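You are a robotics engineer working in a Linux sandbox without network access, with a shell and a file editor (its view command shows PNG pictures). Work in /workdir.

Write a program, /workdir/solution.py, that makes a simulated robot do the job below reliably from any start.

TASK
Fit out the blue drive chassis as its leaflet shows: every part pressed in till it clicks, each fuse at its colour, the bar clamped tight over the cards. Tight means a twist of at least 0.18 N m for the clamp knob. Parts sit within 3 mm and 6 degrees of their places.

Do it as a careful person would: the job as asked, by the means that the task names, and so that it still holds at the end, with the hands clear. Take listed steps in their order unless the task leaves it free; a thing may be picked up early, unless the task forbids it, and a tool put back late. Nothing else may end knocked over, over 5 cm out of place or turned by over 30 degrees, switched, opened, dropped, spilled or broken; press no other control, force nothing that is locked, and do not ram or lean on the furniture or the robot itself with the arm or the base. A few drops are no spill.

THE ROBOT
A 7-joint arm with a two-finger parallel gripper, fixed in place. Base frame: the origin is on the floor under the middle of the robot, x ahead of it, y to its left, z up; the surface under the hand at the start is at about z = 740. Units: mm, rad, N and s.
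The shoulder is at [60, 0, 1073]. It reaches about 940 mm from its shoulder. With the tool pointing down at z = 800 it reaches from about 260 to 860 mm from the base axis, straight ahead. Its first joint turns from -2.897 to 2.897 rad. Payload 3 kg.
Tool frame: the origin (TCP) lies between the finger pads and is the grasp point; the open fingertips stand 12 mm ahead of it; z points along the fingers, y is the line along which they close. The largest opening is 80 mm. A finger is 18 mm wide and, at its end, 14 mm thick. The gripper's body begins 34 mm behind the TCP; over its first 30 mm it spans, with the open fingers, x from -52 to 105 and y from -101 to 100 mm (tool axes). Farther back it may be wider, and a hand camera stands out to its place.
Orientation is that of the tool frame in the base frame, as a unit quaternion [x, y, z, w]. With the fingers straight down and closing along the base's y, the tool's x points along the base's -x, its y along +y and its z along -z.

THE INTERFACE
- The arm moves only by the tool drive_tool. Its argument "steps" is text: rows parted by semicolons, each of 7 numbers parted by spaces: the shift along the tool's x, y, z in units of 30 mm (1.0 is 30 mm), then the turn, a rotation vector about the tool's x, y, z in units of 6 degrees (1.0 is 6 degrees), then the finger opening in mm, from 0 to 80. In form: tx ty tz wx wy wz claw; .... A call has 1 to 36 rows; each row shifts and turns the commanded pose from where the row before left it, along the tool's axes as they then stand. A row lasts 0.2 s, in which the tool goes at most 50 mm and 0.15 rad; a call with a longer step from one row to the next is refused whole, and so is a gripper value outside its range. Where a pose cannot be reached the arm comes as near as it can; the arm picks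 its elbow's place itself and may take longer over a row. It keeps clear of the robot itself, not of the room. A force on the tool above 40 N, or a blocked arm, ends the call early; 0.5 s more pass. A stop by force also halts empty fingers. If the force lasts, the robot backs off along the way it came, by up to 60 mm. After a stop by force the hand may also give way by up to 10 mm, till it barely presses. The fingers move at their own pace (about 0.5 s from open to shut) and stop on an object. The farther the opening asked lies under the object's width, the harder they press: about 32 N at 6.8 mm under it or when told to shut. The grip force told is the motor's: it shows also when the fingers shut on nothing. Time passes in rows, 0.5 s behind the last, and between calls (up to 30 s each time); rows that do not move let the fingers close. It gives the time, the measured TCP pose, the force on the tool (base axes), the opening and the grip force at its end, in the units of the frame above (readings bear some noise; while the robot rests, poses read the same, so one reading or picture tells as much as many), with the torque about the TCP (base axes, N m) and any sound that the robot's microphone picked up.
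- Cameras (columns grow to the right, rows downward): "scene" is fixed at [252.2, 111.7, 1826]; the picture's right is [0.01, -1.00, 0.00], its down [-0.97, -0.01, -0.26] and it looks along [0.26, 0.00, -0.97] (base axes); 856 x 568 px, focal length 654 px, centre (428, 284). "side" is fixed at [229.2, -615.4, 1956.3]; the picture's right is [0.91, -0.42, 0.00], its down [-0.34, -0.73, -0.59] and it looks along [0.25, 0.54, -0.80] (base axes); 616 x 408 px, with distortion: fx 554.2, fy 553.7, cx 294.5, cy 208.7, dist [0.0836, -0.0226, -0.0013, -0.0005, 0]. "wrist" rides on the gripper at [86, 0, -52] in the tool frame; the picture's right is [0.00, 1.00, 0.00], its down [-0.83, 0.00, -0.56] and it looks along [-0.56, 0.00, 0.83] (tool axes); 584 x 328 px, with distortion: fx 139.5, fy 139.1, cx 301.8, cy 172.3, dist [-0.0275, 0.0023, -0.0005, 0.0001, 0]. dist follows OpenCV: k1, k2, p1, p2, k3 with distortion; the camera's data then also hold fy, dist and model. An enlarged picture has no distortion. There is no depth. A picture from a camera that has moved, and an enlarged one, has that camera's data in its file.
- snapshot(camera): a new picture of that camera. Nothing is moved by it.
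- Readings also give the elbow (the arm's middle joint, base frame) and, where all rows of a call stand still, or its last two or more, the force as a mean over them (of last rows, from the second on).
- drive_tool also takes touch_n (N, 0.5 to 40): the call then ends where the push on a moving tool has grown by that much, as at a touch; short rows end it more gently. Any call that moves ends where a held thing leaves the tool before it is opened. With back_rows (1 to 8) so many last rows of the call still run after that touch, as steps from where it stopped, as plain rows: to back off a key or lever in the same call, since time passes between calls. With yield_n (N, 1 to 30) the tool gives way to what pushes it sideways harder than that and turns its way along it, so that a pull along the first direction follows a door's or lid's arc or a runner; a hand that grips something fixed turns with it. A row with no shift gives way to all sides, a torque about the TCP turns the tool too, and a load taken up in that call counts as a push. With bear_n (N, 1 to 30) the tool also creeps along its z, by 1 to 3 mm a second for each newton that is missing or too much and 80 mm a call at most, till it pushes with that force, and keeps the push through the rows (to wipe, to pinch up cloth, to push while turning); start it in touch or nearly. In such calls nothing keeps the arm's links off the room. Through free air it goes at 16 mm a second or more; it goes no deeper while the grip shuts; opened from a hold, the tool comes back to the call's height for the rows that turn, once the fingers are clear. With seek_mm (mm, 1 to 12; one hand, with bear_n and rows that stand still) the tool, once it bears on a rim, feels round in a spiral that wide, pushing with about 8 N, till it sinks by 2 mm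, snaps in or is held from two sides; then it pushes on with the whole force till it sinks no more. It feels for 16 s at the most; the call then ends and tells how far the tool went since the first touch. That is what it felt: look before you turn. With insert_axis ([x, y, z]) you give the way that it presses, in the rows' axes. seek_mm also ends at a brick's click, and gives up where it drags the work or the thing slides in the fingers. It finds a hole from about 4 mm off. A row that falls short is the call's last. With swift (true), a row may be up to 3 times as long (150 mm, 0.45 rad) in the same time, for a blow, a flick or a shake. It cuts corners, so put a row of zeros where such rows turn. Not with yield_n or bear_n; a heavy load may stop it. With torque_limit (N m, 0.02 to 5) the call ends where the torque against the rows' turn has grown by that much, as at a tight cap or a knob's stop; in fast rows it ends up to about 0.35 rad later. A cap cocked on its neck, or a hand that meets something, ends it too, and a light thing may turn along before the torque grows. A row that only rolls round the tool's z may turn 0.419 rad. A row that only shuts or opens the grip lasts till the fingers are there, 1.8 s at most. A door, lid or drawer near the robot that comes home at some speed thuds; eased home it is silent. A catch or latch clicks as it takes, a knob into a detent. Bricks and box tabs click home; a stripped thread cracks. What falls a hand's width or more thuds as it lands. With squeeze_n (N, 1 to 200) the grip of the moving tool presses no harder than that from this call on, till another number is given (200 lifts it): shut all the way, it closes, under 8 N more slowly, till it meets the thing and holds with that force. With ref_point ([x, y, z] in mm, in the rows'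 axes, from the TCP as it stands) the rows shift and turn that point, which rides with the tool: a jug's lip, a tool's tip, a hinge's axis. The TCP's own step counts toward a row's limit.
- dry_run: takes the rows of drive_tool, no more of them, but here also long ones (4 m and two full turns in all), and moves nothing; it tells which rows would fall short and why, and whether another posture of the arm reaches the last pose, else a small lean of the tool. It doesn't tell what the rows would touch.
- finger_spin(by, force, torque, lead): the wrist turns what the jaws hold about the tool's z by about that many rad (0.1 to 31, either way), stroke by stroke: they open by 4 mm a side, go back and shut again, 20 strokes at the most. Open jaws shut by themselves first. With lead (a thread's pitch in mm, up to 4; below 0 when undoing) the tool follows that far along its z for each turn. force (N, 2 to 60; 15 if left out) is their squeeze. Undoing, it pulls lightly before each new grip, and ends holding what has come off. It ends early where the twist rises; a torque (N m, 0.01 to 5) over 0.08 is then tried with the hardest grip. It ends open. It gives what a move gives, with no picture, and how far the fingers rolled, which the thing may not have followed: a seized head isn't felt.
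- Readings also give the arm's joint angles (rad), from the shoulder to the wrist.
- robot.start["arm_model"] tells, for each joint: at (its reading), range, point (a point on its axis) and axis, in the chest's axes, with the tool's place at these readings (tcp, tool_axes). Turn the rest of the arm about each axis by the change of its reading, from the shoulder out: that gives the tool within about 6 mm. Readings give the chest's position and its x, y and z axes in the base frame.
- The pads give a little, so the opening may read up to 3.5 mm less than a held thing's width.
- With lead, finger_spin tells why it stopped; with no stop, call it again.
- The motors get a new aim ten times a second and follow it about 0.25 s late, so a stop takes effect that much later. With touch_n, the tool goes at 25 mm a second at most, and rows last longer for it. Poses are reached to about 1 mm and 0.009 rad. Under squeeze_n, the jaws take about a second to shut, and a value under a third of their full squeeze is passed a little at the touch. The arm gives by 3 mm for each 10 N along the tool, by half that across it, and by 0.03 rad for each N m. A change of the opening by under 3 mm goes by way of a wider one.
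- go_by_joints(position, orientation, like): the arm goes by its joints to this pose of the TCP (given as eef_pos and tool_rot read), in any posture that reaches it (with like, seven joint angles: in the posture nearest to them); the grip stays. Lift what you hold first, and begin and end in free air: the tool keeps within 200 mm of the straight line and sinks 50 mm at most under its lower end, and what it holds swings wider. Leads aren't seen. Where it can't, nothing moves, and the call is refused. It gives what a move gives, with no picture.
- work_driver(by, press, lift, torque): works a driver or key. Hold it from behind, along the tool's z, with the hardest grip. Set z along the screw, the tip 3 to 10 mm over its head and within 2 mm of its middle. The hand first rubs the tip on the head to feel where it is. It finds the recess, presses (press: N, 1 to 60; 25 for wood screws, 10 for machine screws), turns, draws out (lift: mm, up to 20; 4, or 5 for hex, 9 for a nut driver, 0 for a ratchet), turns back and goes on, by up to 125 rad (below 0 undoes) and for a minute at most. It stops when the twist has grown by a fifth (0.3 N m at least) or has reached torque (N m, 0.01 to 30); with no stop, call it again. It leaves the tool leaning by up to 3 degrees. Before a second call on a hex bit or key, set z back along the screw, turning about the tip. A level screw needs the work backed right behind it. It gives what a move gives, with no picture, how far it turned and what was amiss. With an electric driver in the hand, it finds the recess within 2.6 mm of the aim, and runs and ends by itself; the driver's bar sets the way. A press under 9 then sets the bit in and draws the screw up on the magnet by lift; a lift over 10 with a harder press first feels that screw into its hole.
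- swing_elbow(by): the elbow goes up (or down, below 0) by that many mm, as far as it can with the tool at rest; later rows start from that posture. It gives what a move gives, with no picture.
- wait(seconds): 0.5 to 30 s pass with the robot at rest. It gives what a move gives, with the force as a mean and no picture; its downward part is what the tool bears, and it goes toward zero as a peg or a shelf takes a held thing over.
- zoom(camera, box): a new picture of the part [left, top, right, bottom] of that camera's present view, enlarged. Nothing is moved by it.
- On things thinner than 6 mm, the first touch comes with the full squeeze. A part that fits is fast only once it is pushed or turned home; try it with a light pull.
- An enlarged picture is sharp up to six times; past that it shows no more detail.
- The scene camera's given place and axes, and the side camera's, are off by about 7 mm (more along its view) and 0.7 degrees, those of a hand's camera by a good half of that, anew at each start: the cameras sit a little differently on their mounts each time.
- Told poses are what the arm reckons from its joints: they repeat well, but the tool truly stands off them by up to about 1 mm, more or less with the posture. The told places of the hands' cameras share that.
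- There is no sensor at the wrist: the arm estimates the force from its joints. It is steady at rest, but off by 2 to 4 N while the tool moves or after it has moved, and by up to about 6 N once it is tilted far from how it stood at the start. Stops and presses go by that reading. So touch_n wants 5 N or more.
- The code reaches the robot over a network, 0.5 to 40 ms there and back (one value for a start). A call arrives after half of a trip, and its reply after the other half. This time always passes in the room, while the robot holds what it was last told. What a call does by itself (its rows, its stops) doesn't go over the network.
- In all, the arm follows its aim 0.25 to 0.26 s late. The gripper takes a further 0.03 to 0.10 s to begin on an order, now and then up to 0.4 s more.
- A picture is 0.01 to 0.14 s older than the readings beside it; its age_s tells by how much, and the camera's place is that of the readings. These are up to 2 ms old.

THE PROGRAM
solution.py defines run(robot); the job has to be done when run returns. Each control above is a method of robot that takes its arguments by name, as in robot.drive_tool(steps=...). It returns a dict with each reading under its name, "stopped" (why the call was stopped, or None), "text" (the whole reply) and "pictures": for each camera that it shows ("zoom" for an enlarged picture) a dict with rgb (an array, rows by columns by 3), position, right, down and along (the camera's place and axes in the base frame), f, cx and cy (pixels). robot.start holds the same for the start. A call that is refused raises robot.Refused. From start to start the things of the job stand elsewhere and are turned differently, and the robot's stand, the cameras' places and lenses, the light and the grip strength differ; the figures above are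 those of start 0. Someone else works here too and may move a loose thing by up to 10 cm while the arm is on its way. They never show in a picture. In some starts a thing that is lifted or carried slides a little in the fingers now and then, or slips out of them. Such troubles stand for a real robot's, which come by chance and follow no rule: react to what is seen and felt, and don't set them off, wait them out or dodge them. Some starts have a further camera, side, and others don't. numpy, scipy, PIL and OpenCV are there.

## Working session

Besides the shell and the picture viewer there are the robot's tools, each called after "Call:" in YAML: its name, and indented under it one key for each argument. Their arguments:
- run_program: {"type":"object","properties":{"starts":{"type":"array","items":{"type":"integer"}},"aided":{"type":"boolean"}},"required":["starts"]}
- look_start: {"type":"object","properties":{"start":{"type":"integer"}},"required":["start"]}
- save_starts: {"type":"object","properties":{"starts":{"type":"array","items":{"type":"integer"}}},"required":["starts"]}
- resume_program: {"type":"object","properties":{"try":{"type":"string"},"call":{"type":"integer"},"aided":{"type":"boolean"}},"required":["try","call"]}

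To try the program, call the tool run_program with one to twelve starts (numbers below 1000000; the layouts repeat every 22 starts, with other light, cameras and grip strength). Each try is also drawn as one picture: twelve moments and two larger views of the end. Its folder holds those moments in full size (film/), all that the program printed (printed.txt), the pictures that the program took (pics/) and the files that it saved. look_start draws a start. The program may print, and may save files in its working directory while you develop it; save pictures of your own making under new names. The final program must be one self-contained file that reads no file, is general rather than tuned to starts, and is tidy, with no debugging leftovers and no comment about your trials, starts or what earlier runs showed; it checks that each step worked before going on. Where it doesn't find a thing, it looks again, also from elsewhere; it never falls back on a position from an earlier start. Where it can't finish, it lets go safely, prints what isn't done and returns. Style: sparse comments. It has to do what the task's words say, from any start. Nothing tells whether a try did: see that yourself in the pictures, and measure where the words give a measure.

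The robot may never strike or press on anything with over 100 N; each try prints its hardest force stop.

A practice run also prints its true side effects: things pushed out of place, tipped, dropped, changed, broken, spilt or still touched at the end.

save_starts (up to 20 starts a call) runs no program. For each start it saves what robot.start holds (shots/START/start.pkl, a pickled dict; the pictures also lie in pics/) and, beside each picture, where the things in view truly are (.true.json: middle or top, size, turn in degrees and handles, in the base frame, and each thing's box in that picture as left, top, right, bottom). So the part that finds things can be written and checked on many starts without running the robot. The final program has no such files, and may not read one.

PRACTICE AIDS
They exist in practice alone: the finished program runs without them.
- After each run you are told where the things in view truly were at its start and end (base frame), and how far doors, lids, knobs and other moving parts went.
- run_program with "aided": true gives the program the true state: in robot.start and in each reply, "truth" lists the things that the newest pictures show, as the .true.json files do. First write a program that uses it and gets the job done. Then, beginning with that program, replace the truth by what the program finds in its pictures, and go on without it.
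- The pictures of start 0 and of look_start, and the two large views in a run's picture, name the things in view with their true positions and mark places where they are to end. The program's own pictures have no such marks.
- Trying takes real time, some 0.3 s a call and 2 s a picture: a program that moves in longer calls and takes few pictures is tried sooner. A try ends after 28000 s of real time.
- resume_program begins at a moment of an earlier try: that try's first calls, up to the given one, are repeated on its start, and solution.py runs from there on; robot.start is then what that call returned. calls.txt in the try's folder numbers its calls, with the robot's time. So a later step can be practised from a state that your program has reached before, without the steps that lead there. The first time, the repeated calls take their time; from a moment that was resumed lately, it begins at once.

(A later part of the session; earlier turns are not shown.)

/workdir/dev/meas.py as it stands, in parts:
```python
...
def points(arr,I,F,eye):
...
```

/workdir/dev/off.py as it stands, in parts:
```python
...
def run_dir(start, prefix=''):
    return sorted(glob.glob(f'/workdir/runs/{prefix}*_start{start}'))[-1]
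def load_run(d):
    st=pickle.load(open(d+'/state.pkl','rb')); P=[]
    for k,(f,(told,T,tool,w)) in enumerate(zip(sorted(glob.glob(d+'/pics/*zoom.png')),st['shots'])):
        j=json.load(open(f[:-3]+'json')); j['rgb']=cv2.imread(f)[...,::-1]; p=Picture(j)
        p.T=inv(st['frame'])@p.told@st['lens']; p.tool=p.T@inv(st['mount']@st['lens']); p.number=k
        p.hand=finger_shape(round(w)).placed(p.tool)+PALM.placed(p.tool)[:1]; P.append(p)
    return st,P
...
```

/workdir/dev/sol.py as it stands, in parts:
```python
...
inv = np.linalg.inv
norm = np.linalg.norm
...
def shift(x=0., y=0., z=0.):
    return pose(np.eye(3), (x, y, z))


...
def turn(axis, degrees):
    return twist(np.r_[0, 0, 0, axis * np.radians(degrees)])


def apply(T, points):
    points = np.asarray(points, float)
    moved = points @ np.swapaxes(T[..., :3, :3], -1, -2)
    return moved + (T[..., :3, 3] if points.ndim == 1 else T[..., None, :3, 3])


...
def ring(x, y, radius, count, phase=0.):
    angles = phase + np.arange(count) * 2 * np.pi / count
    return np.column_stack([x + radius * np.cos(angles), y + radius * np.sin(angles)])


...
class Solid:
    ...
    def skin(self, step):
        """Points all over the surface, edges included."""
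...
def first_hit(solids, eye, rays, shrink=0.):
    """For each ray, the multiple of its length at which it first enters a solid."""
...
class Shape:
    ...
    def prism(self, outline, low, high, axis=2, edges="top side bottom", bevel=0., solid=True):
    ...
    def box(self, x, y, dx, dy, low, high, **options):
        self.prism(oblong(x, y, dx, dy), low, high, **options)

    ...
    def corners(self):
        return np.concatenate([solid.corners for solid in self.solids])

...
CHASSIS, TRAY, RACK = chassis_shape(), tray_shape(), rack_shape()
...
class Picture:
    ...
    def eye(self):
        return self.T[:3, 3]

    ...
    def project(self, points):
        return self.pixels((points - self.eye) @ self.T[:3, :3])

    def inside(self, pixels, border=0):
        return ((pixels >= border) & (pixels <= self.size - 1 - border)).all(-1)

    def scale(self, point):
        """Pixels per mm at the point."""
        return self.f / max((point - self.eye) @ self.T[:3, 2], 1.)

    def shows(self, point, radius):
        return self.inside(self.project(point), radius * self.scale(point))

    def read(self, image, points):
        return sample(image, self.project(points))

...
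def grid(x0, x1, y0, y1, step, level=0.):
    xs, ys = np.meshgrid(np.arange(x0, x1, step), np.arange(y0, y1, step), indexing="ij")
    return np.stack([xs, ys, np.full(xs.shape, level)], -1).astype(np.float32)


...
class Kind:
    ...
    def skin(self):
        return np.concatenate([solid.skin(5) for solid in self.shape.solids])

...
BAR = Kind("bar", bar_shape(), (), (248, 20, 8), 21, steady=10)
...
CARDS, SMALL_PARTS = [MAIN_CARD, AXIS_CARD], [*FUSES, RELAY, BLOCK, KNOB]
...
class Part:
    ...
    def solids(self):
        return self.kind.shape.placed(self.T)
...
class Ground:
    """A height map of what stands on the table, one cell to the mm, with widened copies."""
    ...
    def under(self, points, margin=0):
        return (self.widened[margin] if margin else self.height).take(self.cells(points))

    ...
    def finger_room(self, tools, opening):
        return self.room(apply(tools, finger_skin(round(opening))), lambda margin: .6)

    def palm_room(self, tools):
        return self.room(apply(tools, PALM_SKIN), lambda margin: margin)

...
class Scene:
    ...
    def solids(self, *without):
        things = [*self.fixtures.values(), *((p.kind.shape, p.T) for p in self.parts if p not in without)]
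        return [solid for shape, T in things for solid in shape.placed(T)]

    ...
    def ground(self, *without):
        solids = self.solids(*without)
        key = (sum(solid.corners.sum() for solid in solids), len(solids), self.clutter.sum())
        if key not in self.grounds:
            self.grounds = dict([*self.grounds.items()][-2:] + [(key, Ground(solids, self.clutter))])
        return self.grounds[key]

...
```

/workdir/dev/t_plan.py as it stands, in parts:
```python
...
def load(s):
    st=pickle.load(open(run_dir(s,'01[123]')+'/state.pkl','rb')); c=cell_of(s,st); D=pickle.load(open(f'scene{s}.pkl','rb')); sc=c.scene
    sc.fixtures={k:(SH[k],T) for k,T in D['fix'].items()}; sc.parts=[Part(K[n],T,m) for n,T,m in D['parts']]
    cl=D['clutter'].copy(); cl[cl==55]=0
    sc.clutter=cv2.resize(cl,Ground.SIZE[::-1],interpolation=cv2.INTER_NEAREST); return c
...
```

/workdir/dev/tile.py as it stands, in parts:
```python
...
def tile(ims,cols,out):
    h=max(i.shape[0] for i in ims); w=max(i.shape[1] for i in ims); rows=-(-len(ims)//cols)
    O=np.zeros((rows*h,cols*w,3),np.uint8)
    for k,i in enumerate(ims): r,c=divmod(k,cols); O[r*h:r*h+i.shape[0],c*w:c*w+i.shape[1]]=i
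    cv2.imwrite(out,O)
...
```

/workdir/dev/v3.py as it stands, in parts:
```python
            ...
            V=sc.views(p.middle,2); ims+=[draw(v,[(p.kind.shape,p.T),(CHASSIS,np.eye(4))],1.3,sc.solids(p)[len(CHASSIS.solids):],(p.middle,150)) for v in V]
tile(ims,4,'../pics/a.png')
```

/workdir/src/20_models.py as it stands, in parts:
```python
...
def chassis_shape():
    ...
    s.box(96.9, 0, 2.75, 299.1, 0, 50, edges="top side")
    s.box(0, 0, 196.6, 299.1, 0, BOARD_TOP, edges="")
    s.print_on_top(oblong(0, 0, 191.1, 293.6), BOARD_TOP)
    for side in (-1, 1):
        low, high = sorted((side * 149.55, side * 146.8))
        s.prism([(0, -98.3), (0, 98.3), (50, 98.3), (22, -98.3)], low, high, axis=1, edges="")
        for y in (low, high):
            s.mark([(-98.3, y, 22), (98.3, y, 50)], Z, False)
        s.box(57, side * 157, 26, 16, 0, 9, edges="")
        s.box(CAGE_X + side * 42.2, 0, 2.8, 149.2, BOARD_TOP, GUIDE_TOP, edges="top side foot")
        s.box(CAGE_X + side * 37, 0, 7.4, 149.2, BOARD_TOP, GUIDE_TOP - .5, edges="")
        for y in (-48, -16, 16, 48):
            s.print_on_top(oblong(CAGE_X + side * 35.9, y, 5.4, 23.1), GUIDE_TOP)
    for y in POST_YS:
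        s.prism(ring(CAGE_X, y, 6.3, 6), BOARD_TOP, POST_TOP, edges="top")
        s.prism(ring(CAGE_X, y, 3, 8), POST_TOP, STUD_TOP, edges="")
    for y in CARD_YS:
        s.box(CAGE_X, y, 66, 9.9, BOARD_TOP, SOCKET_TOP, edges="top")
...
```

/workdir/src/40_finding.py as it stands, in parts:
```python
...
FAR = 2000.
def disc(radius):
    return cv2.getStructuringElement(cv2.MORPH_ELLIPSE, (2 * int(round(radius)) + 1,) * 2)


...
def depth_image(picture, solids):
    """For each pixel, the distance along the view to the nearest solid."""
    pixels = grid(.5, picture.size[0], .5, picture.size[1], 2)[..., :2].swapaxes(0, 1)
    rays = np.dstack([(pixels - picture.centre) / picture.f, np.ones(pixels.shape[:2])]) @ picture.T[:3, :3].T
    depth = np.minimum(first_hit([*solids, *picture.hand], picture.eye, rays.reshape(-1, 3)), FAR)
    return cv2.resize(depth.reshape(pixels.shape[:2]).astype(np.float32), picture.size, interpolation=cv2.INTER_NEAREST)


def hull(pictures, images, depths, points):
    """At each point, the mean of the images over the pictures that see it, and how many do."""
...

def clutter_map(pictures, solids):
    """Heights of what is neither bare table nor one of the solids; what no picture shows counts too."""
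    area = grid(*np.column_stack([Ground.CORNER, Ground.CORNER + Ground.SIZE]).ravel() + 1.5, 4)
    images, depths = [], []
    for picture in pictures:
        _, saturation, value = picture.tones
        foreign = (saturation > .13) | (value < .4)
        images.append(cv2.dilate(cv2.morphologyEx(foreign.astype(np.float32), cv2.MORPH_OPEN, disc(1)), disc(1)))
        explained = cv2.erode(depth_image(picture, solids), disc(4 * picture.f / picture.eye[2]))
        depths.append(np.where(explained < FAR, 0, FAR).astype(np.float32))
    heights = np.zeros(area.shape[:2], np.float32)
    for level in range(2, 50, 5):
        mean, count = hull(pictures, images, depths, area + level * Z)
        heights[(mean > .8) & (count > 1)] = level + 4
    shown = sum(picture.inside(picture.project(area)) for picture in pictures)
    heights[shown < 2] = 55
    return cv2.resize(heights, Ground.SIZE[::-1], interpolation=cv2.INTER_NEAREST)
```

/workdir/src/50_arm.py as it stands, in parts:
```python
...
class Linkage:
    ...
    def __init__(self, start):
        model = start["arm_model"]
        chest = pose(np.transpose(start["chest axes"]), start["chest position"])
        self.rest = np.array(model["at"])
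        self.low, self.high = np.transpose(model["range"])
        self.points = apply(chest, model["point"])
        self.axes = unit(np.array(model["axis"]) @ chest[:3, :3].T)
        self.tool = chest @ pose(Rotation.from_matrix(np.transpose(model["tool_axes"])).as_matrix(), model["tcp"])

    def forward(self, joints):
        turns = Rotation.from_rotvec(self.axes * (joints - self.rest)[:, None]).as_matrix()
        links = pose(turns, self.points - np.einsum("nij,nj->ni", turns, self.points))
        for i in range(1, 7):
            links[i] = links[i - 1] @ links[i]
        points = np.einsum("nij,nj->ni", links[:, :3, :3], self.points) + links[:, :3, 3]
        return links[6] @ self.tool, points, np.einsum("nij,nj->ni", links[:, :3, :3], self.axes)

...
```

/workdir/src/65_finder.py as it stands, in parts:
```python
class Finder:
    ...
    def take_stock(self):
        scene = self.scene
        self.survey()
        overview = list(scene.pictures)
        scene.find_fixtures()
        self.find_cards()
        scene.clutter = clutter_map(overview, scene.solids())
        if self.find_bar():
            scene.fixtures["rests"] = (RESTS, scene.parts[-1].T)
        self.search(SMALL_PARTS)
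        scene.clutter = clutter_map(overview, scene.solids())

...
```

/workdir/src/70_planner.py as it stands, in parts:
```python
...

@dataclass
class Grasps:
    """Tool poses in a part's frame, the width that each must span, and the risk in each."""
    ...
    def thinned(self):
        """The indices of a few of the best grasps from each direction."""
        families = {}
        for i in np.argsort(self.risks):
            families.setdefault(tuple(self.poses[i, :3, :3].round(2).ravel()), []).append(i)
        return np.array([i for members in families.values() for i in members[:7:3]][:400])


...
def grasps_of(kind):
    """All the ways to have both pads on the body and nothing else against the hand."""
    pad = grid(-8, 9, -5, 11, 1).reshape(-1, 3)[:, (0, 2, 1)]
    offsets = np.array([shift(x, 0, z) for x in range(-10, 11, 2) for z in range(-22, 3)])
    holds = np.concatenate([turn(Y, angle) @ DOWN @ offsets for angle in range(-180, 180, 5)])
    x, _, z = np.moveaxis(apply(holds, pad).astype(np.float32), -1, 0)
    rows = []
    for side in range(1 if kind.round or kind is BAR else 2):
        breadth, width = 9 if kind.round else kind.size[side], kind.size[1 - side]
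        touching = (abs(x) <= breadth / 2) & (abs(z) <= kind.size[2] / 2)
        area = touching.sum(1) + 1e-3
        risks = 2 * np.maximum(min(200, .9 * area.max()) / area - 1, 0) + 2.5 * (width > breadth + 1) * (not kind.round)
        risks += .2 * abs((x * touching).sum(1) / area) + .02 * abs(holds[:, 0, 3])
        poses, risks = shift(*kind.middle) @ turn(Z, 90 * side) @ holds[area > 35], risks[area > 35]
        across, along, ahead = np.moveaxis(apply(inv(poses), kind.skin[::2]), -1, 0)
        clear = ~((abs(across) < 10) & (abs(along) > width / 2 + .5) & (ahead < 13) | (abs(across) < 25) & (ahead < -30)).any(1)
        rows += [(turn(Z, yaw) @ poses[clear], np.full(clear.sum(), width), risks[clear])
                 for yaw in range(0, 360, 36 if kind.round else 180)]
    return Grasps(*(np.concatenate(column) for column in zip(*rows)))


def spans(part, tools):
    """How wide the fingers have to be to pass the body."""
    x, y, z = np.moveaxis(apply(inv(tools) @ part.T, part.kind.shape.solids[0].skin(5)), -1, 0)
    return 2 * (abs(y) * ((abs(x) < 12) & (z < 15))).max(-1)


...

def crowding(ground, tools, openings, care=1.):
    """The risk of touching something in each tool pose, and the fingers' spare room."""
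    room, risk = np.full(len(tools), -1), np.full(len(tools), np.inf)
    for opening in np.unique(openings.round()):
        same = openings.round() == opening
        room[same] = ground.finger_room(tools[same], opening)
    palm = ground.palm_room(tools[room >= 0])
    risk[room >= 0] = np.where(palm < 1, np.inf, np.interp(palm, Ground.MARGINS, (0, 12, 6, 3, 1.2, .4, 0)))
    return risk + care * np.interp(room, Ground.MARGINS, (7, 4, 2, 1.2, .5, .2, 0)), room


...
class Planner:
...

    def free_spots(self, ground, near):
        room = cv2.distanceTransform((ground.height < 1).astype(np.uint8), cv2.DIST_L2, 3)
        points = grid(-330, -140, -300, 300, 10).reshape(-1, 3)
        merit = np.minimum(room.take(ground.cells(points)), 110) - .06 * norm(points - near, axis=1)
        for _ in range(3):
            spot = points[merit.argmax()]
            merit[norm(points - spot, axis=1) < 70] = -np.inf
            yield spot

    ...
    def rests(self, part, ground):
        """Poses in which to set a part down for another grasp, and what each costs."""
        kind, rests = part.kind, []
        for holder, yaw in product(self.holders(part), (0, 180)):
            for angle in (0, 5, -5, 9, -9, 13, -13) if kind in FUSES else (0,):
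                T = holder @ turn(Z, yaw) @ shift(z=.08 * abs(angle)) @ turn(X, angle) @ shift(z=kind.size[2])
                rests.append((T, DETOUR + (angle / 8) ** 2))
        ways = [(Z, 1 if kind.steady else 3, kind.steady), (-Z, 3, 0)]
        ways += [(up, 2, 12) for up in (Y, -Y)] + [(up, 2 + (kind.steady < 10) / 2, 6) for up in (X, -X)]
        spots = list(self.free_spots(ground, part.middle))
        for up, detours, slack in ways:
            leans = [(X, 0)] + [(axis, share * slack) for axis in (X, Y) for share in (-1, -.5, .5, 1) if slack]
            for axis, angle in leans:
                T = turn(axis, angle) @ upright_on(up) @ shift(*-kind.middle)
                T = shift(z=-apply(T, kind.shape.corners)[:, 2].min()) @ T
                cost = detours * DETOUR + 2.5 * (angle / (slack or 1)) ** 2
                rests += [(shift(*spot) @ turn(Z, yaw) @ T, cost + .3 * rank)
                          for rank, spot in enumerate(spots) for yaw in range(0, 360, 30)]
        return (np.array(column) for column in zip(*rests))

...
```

View /workdir/pics/a.png

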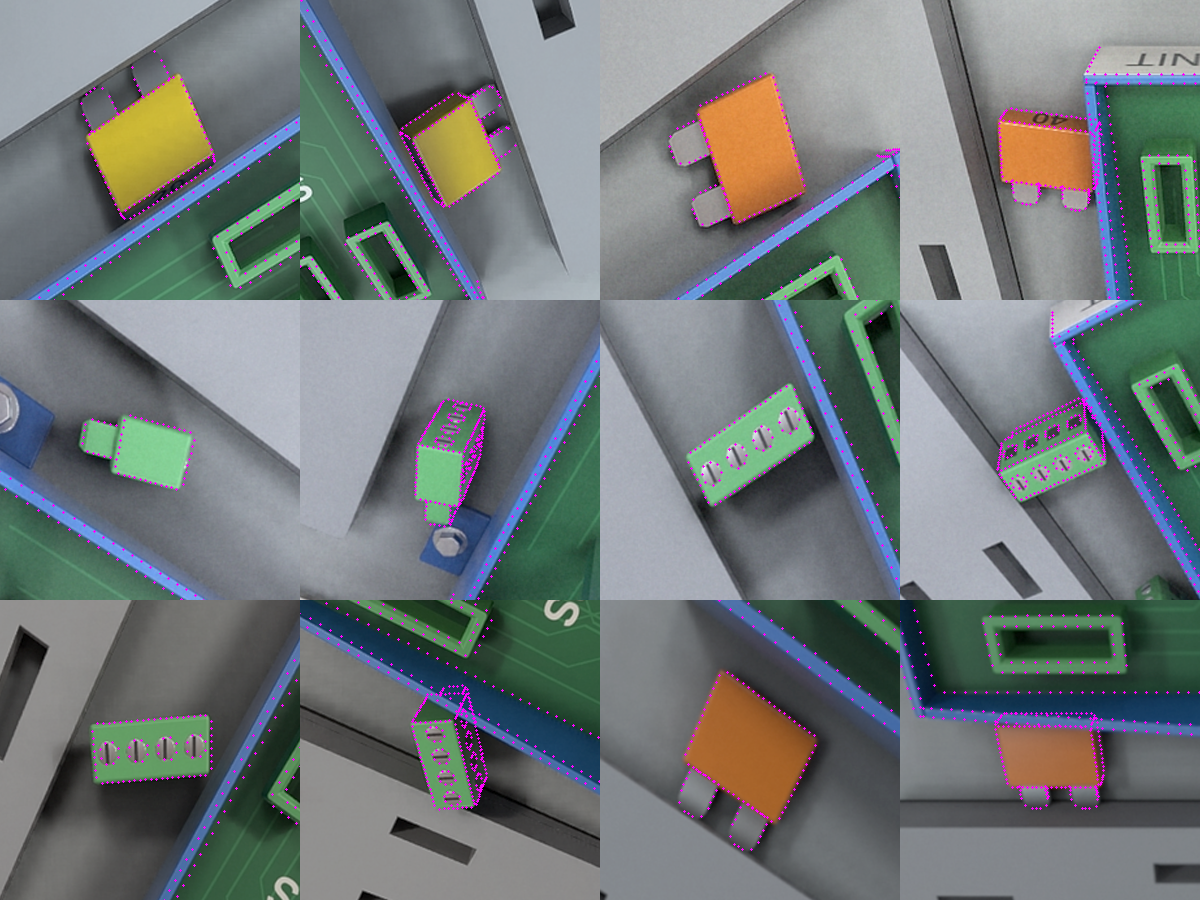

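```bash
cd /workdir/dev; cat > v4.py <<'EOF'
from t_plan import *
ims=[]
for s in (4,12,17):
    st,P=load_run(run_dir(s,'01[123]'))
    for y in (-160,160):
        c=np.array([70,y,3.]); V=[p for p in P if p.shows(c,15) and first_hit(CHASSIS.solids[:1]+CHASSIS.solids[1:3],p.eye,(c-p.eye)[None])[0]>1 and (p.eye[1]-y)*y>-3000]; V.sort(key=lambda p:-p.scale(c))
        for v in V[:2]:
            g=grid(30,110,y-30,y+30,.25,3); im=v.read(v.rgb,g)[...,::-1].copy()
            for k in range(0,320,40): cv2.line(im,(0,k),(8,k),(0,0,255)); cv2.putText(im,str(30+k//4),(10,k+4),0,.35,(0,0,255))
            for k in range(0,240,40): cv2.line(im,(k,0),(k,8),(0,0,255)); cv2.putText(im,str(y-30+k//4),(k,20),0,.3,(0,0,255))
            ims.append(im)
tile(ims,5,'../pics/a.png')
EOF
python3 v4.py
```

```text
(no output)
```

View /workdir/pics/a.png

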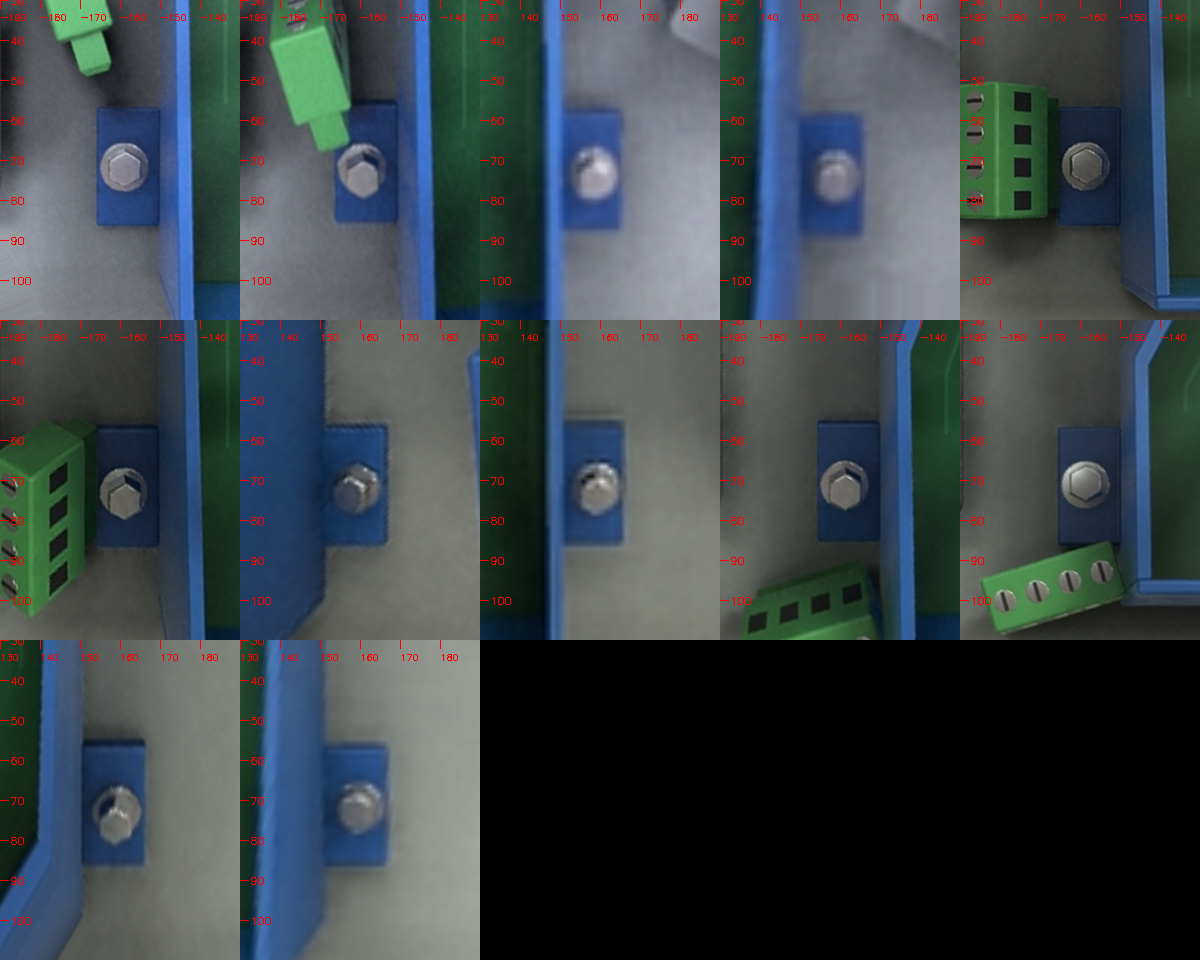

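```bash
cd /workdir && python3 - <<'EOF'
def sub(path, old, new, count=1):
    s=open(path).read(); assert old in s, (path, old); open(path,'w').write(s.replace(old,new,count))
sub('src/20_models.py','''        s.box(57, side * 157, 26, 16, 0, 9, edges="")
''','''        s.box(71.3, side * 157.8, 30, 16.4, 0, 3, edges="")
        s.prism(ring(71.3, side * 158.5, 6, 8), 3, 9, edges="")
''')
s=open('src/40_finding.py').read()
a=s.index('def clutter_map')
s=s[:a]+'''def clutter_map(pictures, solids, earlier):
    """Heights of what is neither bare table nor one of the solids; the earlier ones where it is not shown."""
    area = grid(*np.column_stack([Ground.CORNER, Ground.CORNER + Ground.SIZE]).ravel() + 1.5, 4)
    shaded = Ground(solids).under(area, 12) > 12
    shaded = cv2.dilate(shaded.astype(np.uint8), disc(3)) > 0
    vivid, odd, depths = [], [], []
    for picture in pictures:
        _, saturation, value = picture.tones
        for images, foreign in ((vivid, (saturation > .35) & (value > .3)), (odd, (saturation > .13) | (value < .4))):
            images.append(cv2.dilate(cv2.morphologyEx(foreign.astype(np.float32), cv2.MORPH_OPEN, disc(1)), disc(1)))
        explained = cv2.erode(depth_image(picture, solids), disc(4 * picture.f / picture.eye[2]))
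        depths.append(np.where(explained < FAR, 0, FAR).astype(np.float32))
    heights = np.zeros(area.shape[:2], np.float32)
    for level in range(2, 50, 5):
        (sure, count), (likely, _) = (hull(pictures, images, depths, area + level * Z) for images in (vivid, odd))
        heights[(np.where(shaded, sure, likely) > .8) & (count > 1)] = level + 4
    shown = sum(picture.inside(picture.project(area)) for picture in pictures)
    heights = np.where(shown < 2, np.minimum(earlier[::4, ::4], 55), heights)
    return cv2.resize(heights, Ground.SIZE[::-1], interpolation=cv2.INTER_NEAREST)


'''
open('src/40_finding.py','w').write(s)
s=open('src/65_finder.py').read()
s=s.replace("clutter_map(overview, scene.solids())","clutter_map(overview, scene.solids(), scene.clutter)")
open('src/65_finder.py','w').write(s)

sub('src/50_arm.py','''    def forward(self, joints):''','''        wrist = apply(inv(self.tool), self.points[5])
        self.wrist_depth, self.wrist_radius = -wrist[2], norm(wrist[:2])
        stretched = [self.forward(np.r_[self.rest[:3], bend, self.rest[4:]])[1] for bend in np.arange(.2, .9, .05)]
        self.reach = max(norm(points[5] - points[1]) for points in stretched)

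    def slack(self, tools):
        """How much reach the arm has to spare, at best, in poses in the base frame."""
        way = apply(tools, -self.wrist_depth * Z) - self.points[1]
        along = (way * tools[:, :3, 2]).sum(1)
        return self.reach - np.hypot(along, np.sqrt((way ** 2).sum(1) - along ** 2) - self.wrist_radius)

    def forward(self, joints):''')
s=open('src/50_arm.py').read(); s=s.replace('model["tcp"])\n\n        wrist','model["tcp"])\n        wrist'); open('src/50_arm.py','w').write(s)

s=open('src/70_planner.py').read()
a=s.index('    rows = []\n    for side in range(1 if'); b=s.index('def spans')
s=s[:a]+'''    (length, width, height), overall = kind.size, -kind.shape.corners[:, 2].min()
    sides = [(shift(*kind.middle), 9 if kind.round else length, height, width, 0)]
    if not kind.round and kind is not BAR:
        sides.append((shift(*kind.middle) @ turn(Z, 90), width, height, length, 2.5))
    if kind in SMALL_PARTS and not kind.round:
        sides.append((shift(z=-overall / 2) @ turn(X, 90), length, width, overall, 5))
    rows = []
    for side, (frame, breadth, depth, span, risk) in enumerate(sides):
        touching = (abs(x) <= breadth / 2) & (abs(z) <= depth / 2)
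        area = touching.sum(1) + 1e-3
        risks = risk + 2 * np.maximum(min(200, .9 * area.max()) / area - 1, 0)
        risks += .2 * abs((x * touching).sum(1) / area) + .02 * abs(holds[:, 0, 3])
        firm = (area > 35) & ((side < 2) | (np.hypot(abs(x) - 5, z).min(1) < .8))
        poses, risks = frame @ holds[firm], risks[firm]
        across, along, ahead = np.moveaxis(apply(inv(poses), kind.skin[::2]), -1, 0)
        clear = ~((abs(across) < 10) & (abs(along) > span / 2 + .5) & (ahead < 13) | (abs(across) < 25) & (ahead < -30)).any(1)
        rows += [(turn(Z, yaw) @ poses[clear] @ turn(Z, roll), np.full(clear.sum(), span), risks[clear])
                 for yaw in range(0, 180 if kind.round else 1, 36) for roll in (0, 180)]
    return Grasps(*(np.concatenate(column) for column in zip(*rows)))


'''+s[b:]
a=s.index('def crowding'); b=s.index('@dataclass\nclass Plan')
s=s[:a]+s[b:]
s=s.replace('''    def free_spots(''','''    def hazard(self, ground, tools, openings, care=1.):
        """For each tool pose, the risk of touching something or falling short, and the fingers' spare room."""
        slack = self.cell.arm.linkage.slack(self.cell.arm.frame @ tools)
        room, risk = np.full(len(tools), -1), np.full(len(tools), np.inf)
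        for opening in np.unique(openings.round()):
            same = (openings.round() == opening) & (slack > 3)
            room[same] = ground.finger_room(tools[same], opening)
        palm = ground.palm_room(tools[room >= 0])
        risk[room >= 0] = np.where(palm < 1, np.inf, np.interp(palm, Ground.MARGINS, (0, 12, 6, 3, 1.2, .4, 0)))
        risk += care * np.interp(room, Ground.MARGINS, (7, 4, 2, 1.2, .5, .2, 0)) + np.interp(slack, (3, 10, 30), (4, 1, 0))
        return risk, room

    def free_spots(''')
s=s.replace("crowding(ground","self.hazard(ground")
s=s.replace('''        ways = [(Z, 1 if kind.steady else 3, kind.steady), (-Z, 3, 0)]
        ways += [(up, 2, 12) for up in (Y, -Y)] + [(up, 2 + (kind.steady < 10) / 2, 6) for up in (X, -X)]
''','''        ways = [(Z, 1 if kind.steady else 5, kind.steady), (-Z, 6, 0)]
        ways += [(up, 3.5, 12) for up in (Y, -Y)] + [(up, 4, 6) for up in (X, -X)]
''')
s=s.replace("np.array([i for members in families.values() for i in members[:7:3]][:400])","np.array([i for members in families.values() for i in members[:7:3]][:600])")
open('src/70_planner.py','w').write(s)
EOF
./build.sh dev && cd dev && cat > re_clutter.py <<'EOF'
from t_plan import *
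def one(s):
    st,P=load_run(run_dir(s,'01[123]')); c=load(s); D=pickle.load(open(f'scene{s}.pkl','rb'))
    D['clutter']=clutter_map(P[:15],c.scene.solids(),np.full(Ground.SIZE,95,np.float32))[::4,::4]; pickle.dump(D,open(f'scene{s}.pkl','wb'))
Pool(2).map(one,range(22))
EOF
export OMP_NUM_THREADS=1; python3 re_clutter.py; timeout 500 python3 t_plan.py "range(22)"
```

```text
1841 solution.py
0 t41
   main card: [4.4 Y t2 o16->home t0]
   axis card: [3.2 Y t5 o17->home t5]
   axis card: [0.5 Y t0 o24->home t0]
   axis card: [4.1 Y t6 o17->home t5]
   axis card: [0.9 Y t2 o24->home t0]
   yellow fuse: [0.1 Y t1 o21->home t0]
   green fuse: [25.9 X t35 o40->up13@-24,-241 t42][ -37. -375. 5.][-0.01 1. 0.01] [0.0 Y t5 o21->home t5]
   orange fuse: [0.1 Y t5 o21->home t5]
   relay: [0.1 Y t1 o40->home t0]
   relay: turn [37.6 Y t10 o40->up90@-307,-290 t10][ 122. -227. 13.][ 1. -0.01 -0. ] [13.6 Y t30 o40->up6@-321,-290 t54] [0.0 Y t0 o40->home t0]
   terminal block: [0.1 Y t5 o25->home t5]
   terminal block: [0.3 Y t1 o25->home t0]
   terminal block: [2.9 Y t5 o25->home t5]
   terminal block: [0.3 Y t1 o25->home t0]
   bar: [0.8 Y t2 o32->home t0]
   knob: [0.3 Y t4 o40->home t5]
   knob: [0.1 Y t2 o40->home t0]
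1 t32
   main card: [4.8 Y t5 o16->home t5]
   axis card: [4.6 Y t0 o17->home t0]
   axis card: [6.0 Y t5 o16->home t5]
   yellow fuse: [21.1 X t6 o35->up9@-1,-275 t56][ -35. -162. 9.][-0. 0.95 0.33] [0.0 Y t0 o21->home t0]
   orange fuse: [20.9 X t25 o41->up9@-1,-275 t56][-224. -36. 5.][ 0.01 1. -0.04] [0.0 Y t5 o21->home t5]
2 t29
   main card: [6.8 X t11 o51->home t10]
   axis card: [10.0 X t22 o52->home t20][-27. 306. 80.][0. 0.04 1. ]
   axis card: [15.4 X t37 o52->up0@-40,248 t35][-20. 335. 80.][-0. 0.03 1. ] [1.2 Y t5 o24->home t5]
   green fuse: turn [26.2 X t29 o46->up9@-25,-206 t51][-189. -360. 6.][-0.01 1. 0.01] [0.6 Y t0 o21->home t0]
   relay: [12.3 Y t30 o40->home t30][ 219. -322. 22.][-0.01 0.01 1. ]
   terminal block: [14.8 Y t15 o24->home t15][ -33. -171. 19.][-0.01 -0.01 1. ]
   terminal block: turn [34.9 Y t40 o39->up5@-249,-190 t35][ 229. -265. 18.][ 0.01 -0. 1. ] [0.0 Y t0 o25->home t0]
3 t43
   main card: [4.6 Y t2 o16->home t0]
   axis card: [4.4 X t2 o52->home t0]
   green fuse: turn [35.5 X t1 o41->up90@-229,-300 t0][ -76. -375. 5.][0. 1. 0.01] [25.5 X t50 o41->up13@-24,-203 t27] [0.0 Y t5 o21->home t5]
   orange fuse: turn [38.6 X t5 o40->up90@-240,-221 t5][ -65. -168. 5.][ 0. -1. -0.03] [24.0 X t45 o41->up13@-24,-203 t32] [0.0 Y t5 o21->home t5]
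   relay: [15.2 X t26 o40->up0@-240,-300 t25][ 133. -395. 22.][0. 0.02 1. ] [0.0 Y t0 o40->home t0]
   knob: turn [31.4 Y t35 o41->up8@-219,230 t28][132. 310. 11.][-0. -0. 1.] [0.0 Y t0 o40->home t0]
4 t45
   main card: [4.3 Y t1 o16->home t0]
   axis card: [4.4 X t2 o52->home t0]
   axis card: [5.1 X t6 o52->home t5]
   axis card: [4.7 Y t15 o24->home t15]
   orange fuse: turn [24.9 X t25 o44->up13@-24,-280 t52][-163. -157. 4.][-0. 1. 0.] [0.0 Y t5 o21->home t5]
   terminal block: turn [29.1 Y t31 o16->up5@-241,-180 t55][ 29. -172. 16.][ 1. -0. -0.01] [0.0 Y t0 o25->home t0]
5 t44
   main card: [4.9 X t6 o52->home t5]
   axis card: [5.5 X t7 o52->home t5]
   axis card: [7.9 X t17 o52->home t15]
   green fuse: turn [37.9 X t0 o44->up90@-330,1 t0][-228. -172. 4.][0.03 1. 0.01] [22.3 X t40 o41->up13@-25,-243 t37] [0.0 Y t5 o21->home t5]
   orange fuse: turn NONE [(array([ -69., -167., 6.]), array([ 0.02, -1. , 0. ]))]
   terminal block: [4.9 X t15 o43->home t15]
6 t44
   main card: [4.4 Y t1 o16->home t0]
   green fuse: turn [41.7 X t15 o43->up90@-320,-289 t15][ -23. -391. 5.][-0. 1. -0.05] [22.8 X t40 o41->up9@-14,-255 t41] [0.0 Y t5 o21->home t5]
   relay: [13.8 X t25 o39->up0@-320,-240 t25][ 168. -258. 22.][-0.01 -0. 1. ] [0.0 Y t0 o40->home t0]
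   terminal block: [5.9 X t21 o43->home t20]
   knob: [12.6 X t25 o40->home t25][107. 291. 11.][0. 0. 1.]
7 t57
   main card: [4.7 X t2 o52->home t0]
   orange fuse: turn [37.3 X t1 o40->up96@-299,-300 t6][ -68. -169. 6.][ 0.02 -1. 0. ] [20.3 X t45 o41->up9@-24,-243 t36] [0.0 Y t5 o21->home t5]
   relay: [13.6 X t15 o40->up0@-310,-300 t15][ 135. -312. 23.][0. 0. 1.] [0.0 Y t0 o40->home t0]
   terminal block: [9.4 Y t0 o26->up0@-280,-40 t0][-254. -43. 19.][ 0.01 -0.03 1. ] [0.0 Y t0 o25->home t0]
   knob: [15.4 Y t39 o40->up0@-230,140 t40][143. 278. 11.][-0.01 0. 1. ] [0.0 Y t0 o40->home t0]
8 t39
   main card: [4.4 Y t0 o16->home t0]
   green fuse: turn [32.1 X t25 o48->up13@-13,-271 t52][ -81. -386. 5.][-0.01 -1. 0.01] [0.0 Y t5 o21->home t5]
   terminal block: [5.2 Y t10 o25->home t10]
9 t92
   main card: [5.0 Y t10 o16->home t10]
   axis card: [4.5 Y t10 o16->home t10]
   axis card: [7.6 X t17 o52->home t15]
   axis card: [8.6 Y t25 o24->home t25][-95. 318. 81.][-0. 0.04 1. ]
   green fuse: [21.2 X t26 o41->up13@-24,-279 t52][-214. -341. 5.][-0.01 -1. -0.01] [0.0 Y t5 o21->home t5]
   relay: turn [19.3 Y t41 o48->up0@-250,-300 t40][ 174. -316. 24.][-0.01 -0. 1. ] [0.0 Y t0 o40->home t0]
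   terminal block: [9.5 Y t0 o26->up0@-300,-40 t0][-269. -20. 19.][ 0.01 -0.04 1. ] [0.0 Y t0 o25->home t0]
   terminal block: [10.5 X t22 o43->home t20][ 118. -349. 20.][-0. -0.03 1. ]
   knob: [9.0 Y t0 o40->up0@-260,240 t0][-220. 230. 11.][-0.01 0. 1. ] [9.0 Y t0 o40->up0@-260,240 t0] [9.0 Y t0 o40->up0@-260,240 t0] [9.0 Y t0 o40->up0@-260,240 t0]
10 t60
   main card: [4.4 Y t1 o16->home t0]
   orange fuse: [23.4 X t26 o37->up9@-36,-283 t56][-175. -216. 4.][ 0.01 1. -0.02] [0.0 Y t5 o21->home t5]
   terminal block: [9.4 Y t0 o26->up0@-250,-160 t0][-234. -146. 18.][ 0.01 -0.04 1. ] [0.0 Y t0 o25->home t0]
   knob: [12.4 Y t25 o40->home t25][ 79. 220. 10.][-0.02 -0.01 1. ]
11 t46
   axis card: [5.3 X t6 o52->home t5]
   orange fuse: turn [44.0 X t2 o40->up90@-320,-109 t0][-118. -168. 4.][ 0.01 1. -0.03] [21.6 X t45 o41->up9@-37,-244 t36] [0.0 Y t5 o21->home t5]
   relay: [24.3 X t55 o40->up6@-261,-170 t49][ 194. -270. 22.][0. 0. 1.] [0.0 Y t0 o40->home t0]
   terminal block: [9.4 Y t0 o26->up0@-260,-270 t0][-181. -272. 18.][-0. -0.03 1. ] [0.0 Y t0 o25->home t0]
12 t45
   main card: [5.8 Y t5 o16->home t5]
   axis card: [5.0 Y t10 o17->home t10]
   axis card: [5.4 Y t20 o24->home t20]
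   yellow fuse: turn [33.2 X t26 o40->up13@-24,-289 t52][-150. -244. 6.][-0.01 1. -0.02] [0.0 Y t0 o21->home t0]
   green fuse: turn [35.7 X t9 o41->up96@-229,-300 t4][-195. -299. 7.][ 0. 1. -0.01] [24.3 X t50 o41->up13@-24,-327 t27] [0.0 Y t5 o21->home t5]
   orange fuse: turn [26.9 X t26 o44->up13@-24,-327 t52][-154. -194. 6.][-0.02 -1. -0.01] [0.0 Y t5 o21->home t5]
   terminal block: turn [12.5 X t29 o45->home t15][ 68. -180. 17.][0. 0.69 0.72]
13 t42
   main card: [4.4 Y t2 o16->home t0]
   axis card: [4.4 Y t2 o17->home t0]
   axis card: [4.4 Y t2 o16->home t0]
   terminal block: turn [46.8 X t25 o48->up90@-258,-305 t25][ 79. -372. 5.][0.01 1. 0. ] [22.2 X t30 o43->up5@-251,-300 t55] [0.0 Y t0 o25->home t0]
14 t68
   main card: [4.4 Y t0 o16->home t0]
   green fuse: [22.3 X t26 o41->up9@-25,-281 t56][-190. -395. 4.][ 0. -1. -0.01] [0.0 Y t5 o21->home t5]
   orange fuse: turn [38.1 X t0 o40->up90@-320,21 t0][-228. -169. 5.][ 0. -1. 0.01] [21.6 X t45 o41->up9@-25,-281 t36] [0.0 Y t5 o21->home t5]
   relay: [13.1 X t9 o39->up0@-300,20 t30][ 22. -173. 25.][-0. 0.36 0.93] [0.0 Y t0 o40->home t0]
   terminal block: [8.5 Y t10 o25->home t10][ 139. -262. 18.][-0.01 -0.01 1. ]
   terminal block: [11.0 X t14 o35->home t15][ -68. -165. 19.][ 0.01 -0.01 1. ]
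15 t60
   main card: [4.4 Y t0 o16->home t0]
   green fuse: turn [37.0 X t45 o40->up9@-23,-242 t36][-155. -395. 4.][0.01 1. 0.01] [0.0 Y t5 o21->home t5]
   relay: [5.1 Y t11 o40->home t10]
   relay: turn [23.7 X t51 o50->up0@-240,-300 t50][ 177. -309. 21.][ 0. -0.01 1. ] [0.0 Y t0 o40->home t0]
   terminal block: [8.7 Y t10 o21->home t10][ -16. -168. 18.][-0.01 -0.02 1. ]
16 t63
   main card: [4.1 Y t0 o16->home t0]
   axis card: [4.4 X t2 o52->home t0]
   green fuse: turn [28.7 X t23 o41->up13@-24,-279 t52][-131. -395. 4.][-0.01 1. 0.03] [0.0 Y t5 o21->home t5]
   relay: turn [39.0 Y t5 o40->up90@-307,-300 t5][ 118. -358. 14.][1. 0. 0.] [13.6 Y t30 o40->up6@-321,-300 t54] [0.0 Y t0 o40->home t0]
   terminal block: turn [41.8 X t15 o36->up90@-250,-309 t15][ 81. -396. 6.][ 0.01 1. -0. ] [22.2 X t30 o43->up5@-251,-300 t55] [0.0 Y t0 o25->home t0]
   knob: [14.6 Y t39 o40->up0@-220,210 t40][105. 274. 10.][-0.01 -0.01 1. ] [0.0 Y t0 o40->home t0]
17 t57
   main card: [4.4 Y t2 o16->home t0]
   green fuse: [22.5 X t46 o37->up9@-24,-242 t36][-160. -395. 5.][ 0.02 1. -0.01] [0.0 Y t5 o21->home t5]
   relay: turn [35.0 X t15 o40->up90@-227,-200 t15][ 140. -304. 14.][-0. 1. -0.01] [18.2 X t55 o40->up6@-239,-199 t29] [0.0 Y t0 o40->home t0]
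   terminal block: [5.4 Y t1 o18->home t0]
   terminal block: turn [20.0 Y t10 o36->home t10][ 99. -167. 18.][-0. -0.04 1. ]
```

```bash
cd /workdir; ps aux | grep -c "[t]_plan"; grep -l "seek" runs/00*/calls.txt; for r in 007 008 009; do echo == $r; grep -n -i -B2 -A4 "seek\|sank\|spiral" runs/${r}_start0/log.txt runs/${r}_start0/printed.txt 2>/dev/null | cut -c1-330 | head -30; done
```

```text
0
== 007
== 008
== 009
runs/009_start0/printed.txt-22- p 61.1 [748.0, 188.2, 866.4] F [2.9, -2.0, 1.9] w 11.3 31.6 [ -0.35  -0.4  -30.65] [-0.   -0.11 -0.11]
runs/009_start0/printed.txt-23- p 61.8 [747.7, 188.0, 865.3] F [3.3, -2.0, 1.8] w 11.3 32.4 [ -0.05  -0.6  -29.55] [-0.11 -0.11 -0.11]
runs/009_start0/printed.txt:24:seek 67.0 [749.2, 190.1, 836.0] F [1.93, -0.09, 8.54] w 11.3 32.2 [-1.55  1.5  -0.25] [ 0.92  0.23 -0.  ] the tool went since the first touch: [0.8, 1.5, -6.1] heard: snap stopped in row 2: it sank and bears again, or is held from two sides; the commanded pose is now the measured one
runs/009_start0/printed.txt-25- p 67.7 [749.1, 190.0, 836.0] F [-0.8, -0.6, 6.6] w 11.3 32.0 [-1.45  1.4  -0.25] [ 0.92  0.23 -0.  ]
runs/009_start0/printed.txt-26- p 68.4 [749.3, 190.1, 836.0] F [-4.3, -1.5, 8.2] w 11.3 31.5 [-1.65  1.5  -0.25] [ 0.92  0.34 -0.  ]
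runs/009_start0/printed.txt-27- p 69.1 [749.2, 190.2, 836.0] F [-3.3, -1.4, 11.3] w 11.3 31.6 [-1.55  1.6  -0.25] [ 0.92  0.34 -0.  ]
runs/009_start0/printed.txt-28- p 69.8 [749.2, 190.2, 836.0] F [-3.8, -1.7, 13.0] w 11.3 32.2 [-1.55  1.6  -0.25] [ 0.92  0.34 -0.  ]
```

```bash
cd /workdir; ls runs/00[5-9]_start0 | head -40; grep -h -i "twist\|stroke" runs/00*/log.txt runs/00*/printed.txt 2>/dev/null | cut -c1-420 | head -12; grep -h -i "stopped" runs/00*/log.txt runs/00*/printed.txt 2>/dev/null | cut -c1-420 | head -14
```

```text
runs/005_start0:
calls.txt
film
film.png
pics
printed.txt
solution.py

runs/006_start0:
calls.txt
film
film.png
pics
printed.txt
solution.py

runs/007_start0:
calls.txt
film
film.png
pics
printed.txt
solution.py

runs/008_start0:
calls.txt
film
film.png
pics
printed.txt
solution.py

runs/009_start0:
calls.txt
film
film.png
pics
printed.txt
solution.py
spin 260.8 [750.2, 237.0, 869.1] F [2.21, 0.86, 1.53] w 43.5 0.1 [-2.4   0.2  -1.55] [ 0.64  0.64 91.13] fingers rolled: 17.279 strokes: 7
spin 321.9 [749.9, 237.4, 866.3] F [1.87, -0.32, 0.26] w 41.5 0.1 [-2.1   0.6   1.25] [-0.13  0.51 91.46] fingers rolled: 15.708 strokes: 6
spin 358.1 [750.2, 237.0, 865.8] F [1.79, 0.09, -0.33] w 41.5 0.0 [-2.4   0.2   1.75] [-0.34  0.92 -4.93] fingers rolled: 5.236 strokes: 4 stopped: the twist at the wrist rose to the torque asked for
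chest axes: [[1.0, 0.0, 0.0], [0.0, 1.0, 0.0], [0.0, 0.0, 1.0]] dict_keys(['stopped', 'text', 'time_s', 'eef_pos', 'tool_rot', 'ft_force', 'mean force', 'ft_torque', 'gripper_width', 'gripper_force', 'joint angles', 'elbow', "joints allow a turn about the tool's z of", 'chest position', 'chest axes', 'truth', 'pictures']) dict_keys([])
would fall short: row 2 (row 2: the arm is stretched; short by 350.0 mm and 0.0 rad; no clear posture reaches the last pose from here) dict_keys(['stopped', 'text', 'would fall short', 'truth', 'pictures'])
stopped stopped in row 1: the force on the tool changed by as much as was asked; the commanded pose now lies on the row's line, as far along as the tool got
touch 18.5 [747.2, 188.6, 880.9] F [0.4, 0.6, 1.6] w 11.0 31.5 [  0.4    0.   -42.35] [0.11 0.23 0.11] stopped in row 1: the force on the tool changed by as much as was asked; the commanded pose now lies on the row's line, as far along as the tool got
stopped stopped in row 2: the held thing left the tool; the commanded pose is now the measured one
stopped stopped in row 1: the force on the tool changed by as much as was asked; the commanded pose now lies on the row's line, as far along as the tool got
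touch 175.8 [748.5, 124.3, 860.4] F [1.3, -0.2, -0.3] w 19.4 31.8 [ 0.3  -0.7  -8.85] [ 0.24 -0.41 -0.32] stopped in row 1: the force on the tool changed by as much as was asked; the commanded pose now lies on the row's line, as far along as the tool got
stopped stopped in row 1: the force on the tool changed by as much as was asked; the commanded pose now lies on the row's line, as far along as the tool got
touch 199.0 [748.2, 237.3, 871.2] F [2.9, -0.2, 2.1] w 27.5 31.9 [-0.4   0.5  -3.65] [0.46 0.23 0.23] stopped in row 1: the force on the tool changed by as much as was asked; the commanded pose now lies on the row's line, as far along as the tool got
spin 358.1 [750.2, 237.0, 865.8] F [1.79, 0.09, -0.33] w 41.5 0.0 [-2.4   0.2   1.75] [-0.34  0.92 -4.93] fingers rolled: 5.236 strokes: 4 stopped: the twist at the wrist rose to the torque asked for
seek 67.0 [749.2, 190.1, 836.0] F [1.93, -0.09, 8.54] w 11.3 32.2 [-1.55  1.5  -0.25] [ 0.92  0.23 -0.  ] the tool went since the first touch: [0.8, 1.5, -6.1] heard: snap stopped in row 2: it sank and bears again, or is held from two sides; the commanded pose is now the measured one
stopped stopped in row 1: the force on the tool passed its limit at 41 N (the readings are from after the stop); the commanded pose is now the measured one
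 p 77.0 [750.3, 190.4, 836.0] F [-4.5, -1.3, 5.9] w 11.3 31.6 [-2.65  1.8  -0.25] [ 0.69 -0.34 -0.  ] stops so far: 1, the hardest at 41 N stopped in row 1: the force on the tool passed its limit at 41 N (the readings are from after the stop); the commanded pose is now the measured one
```

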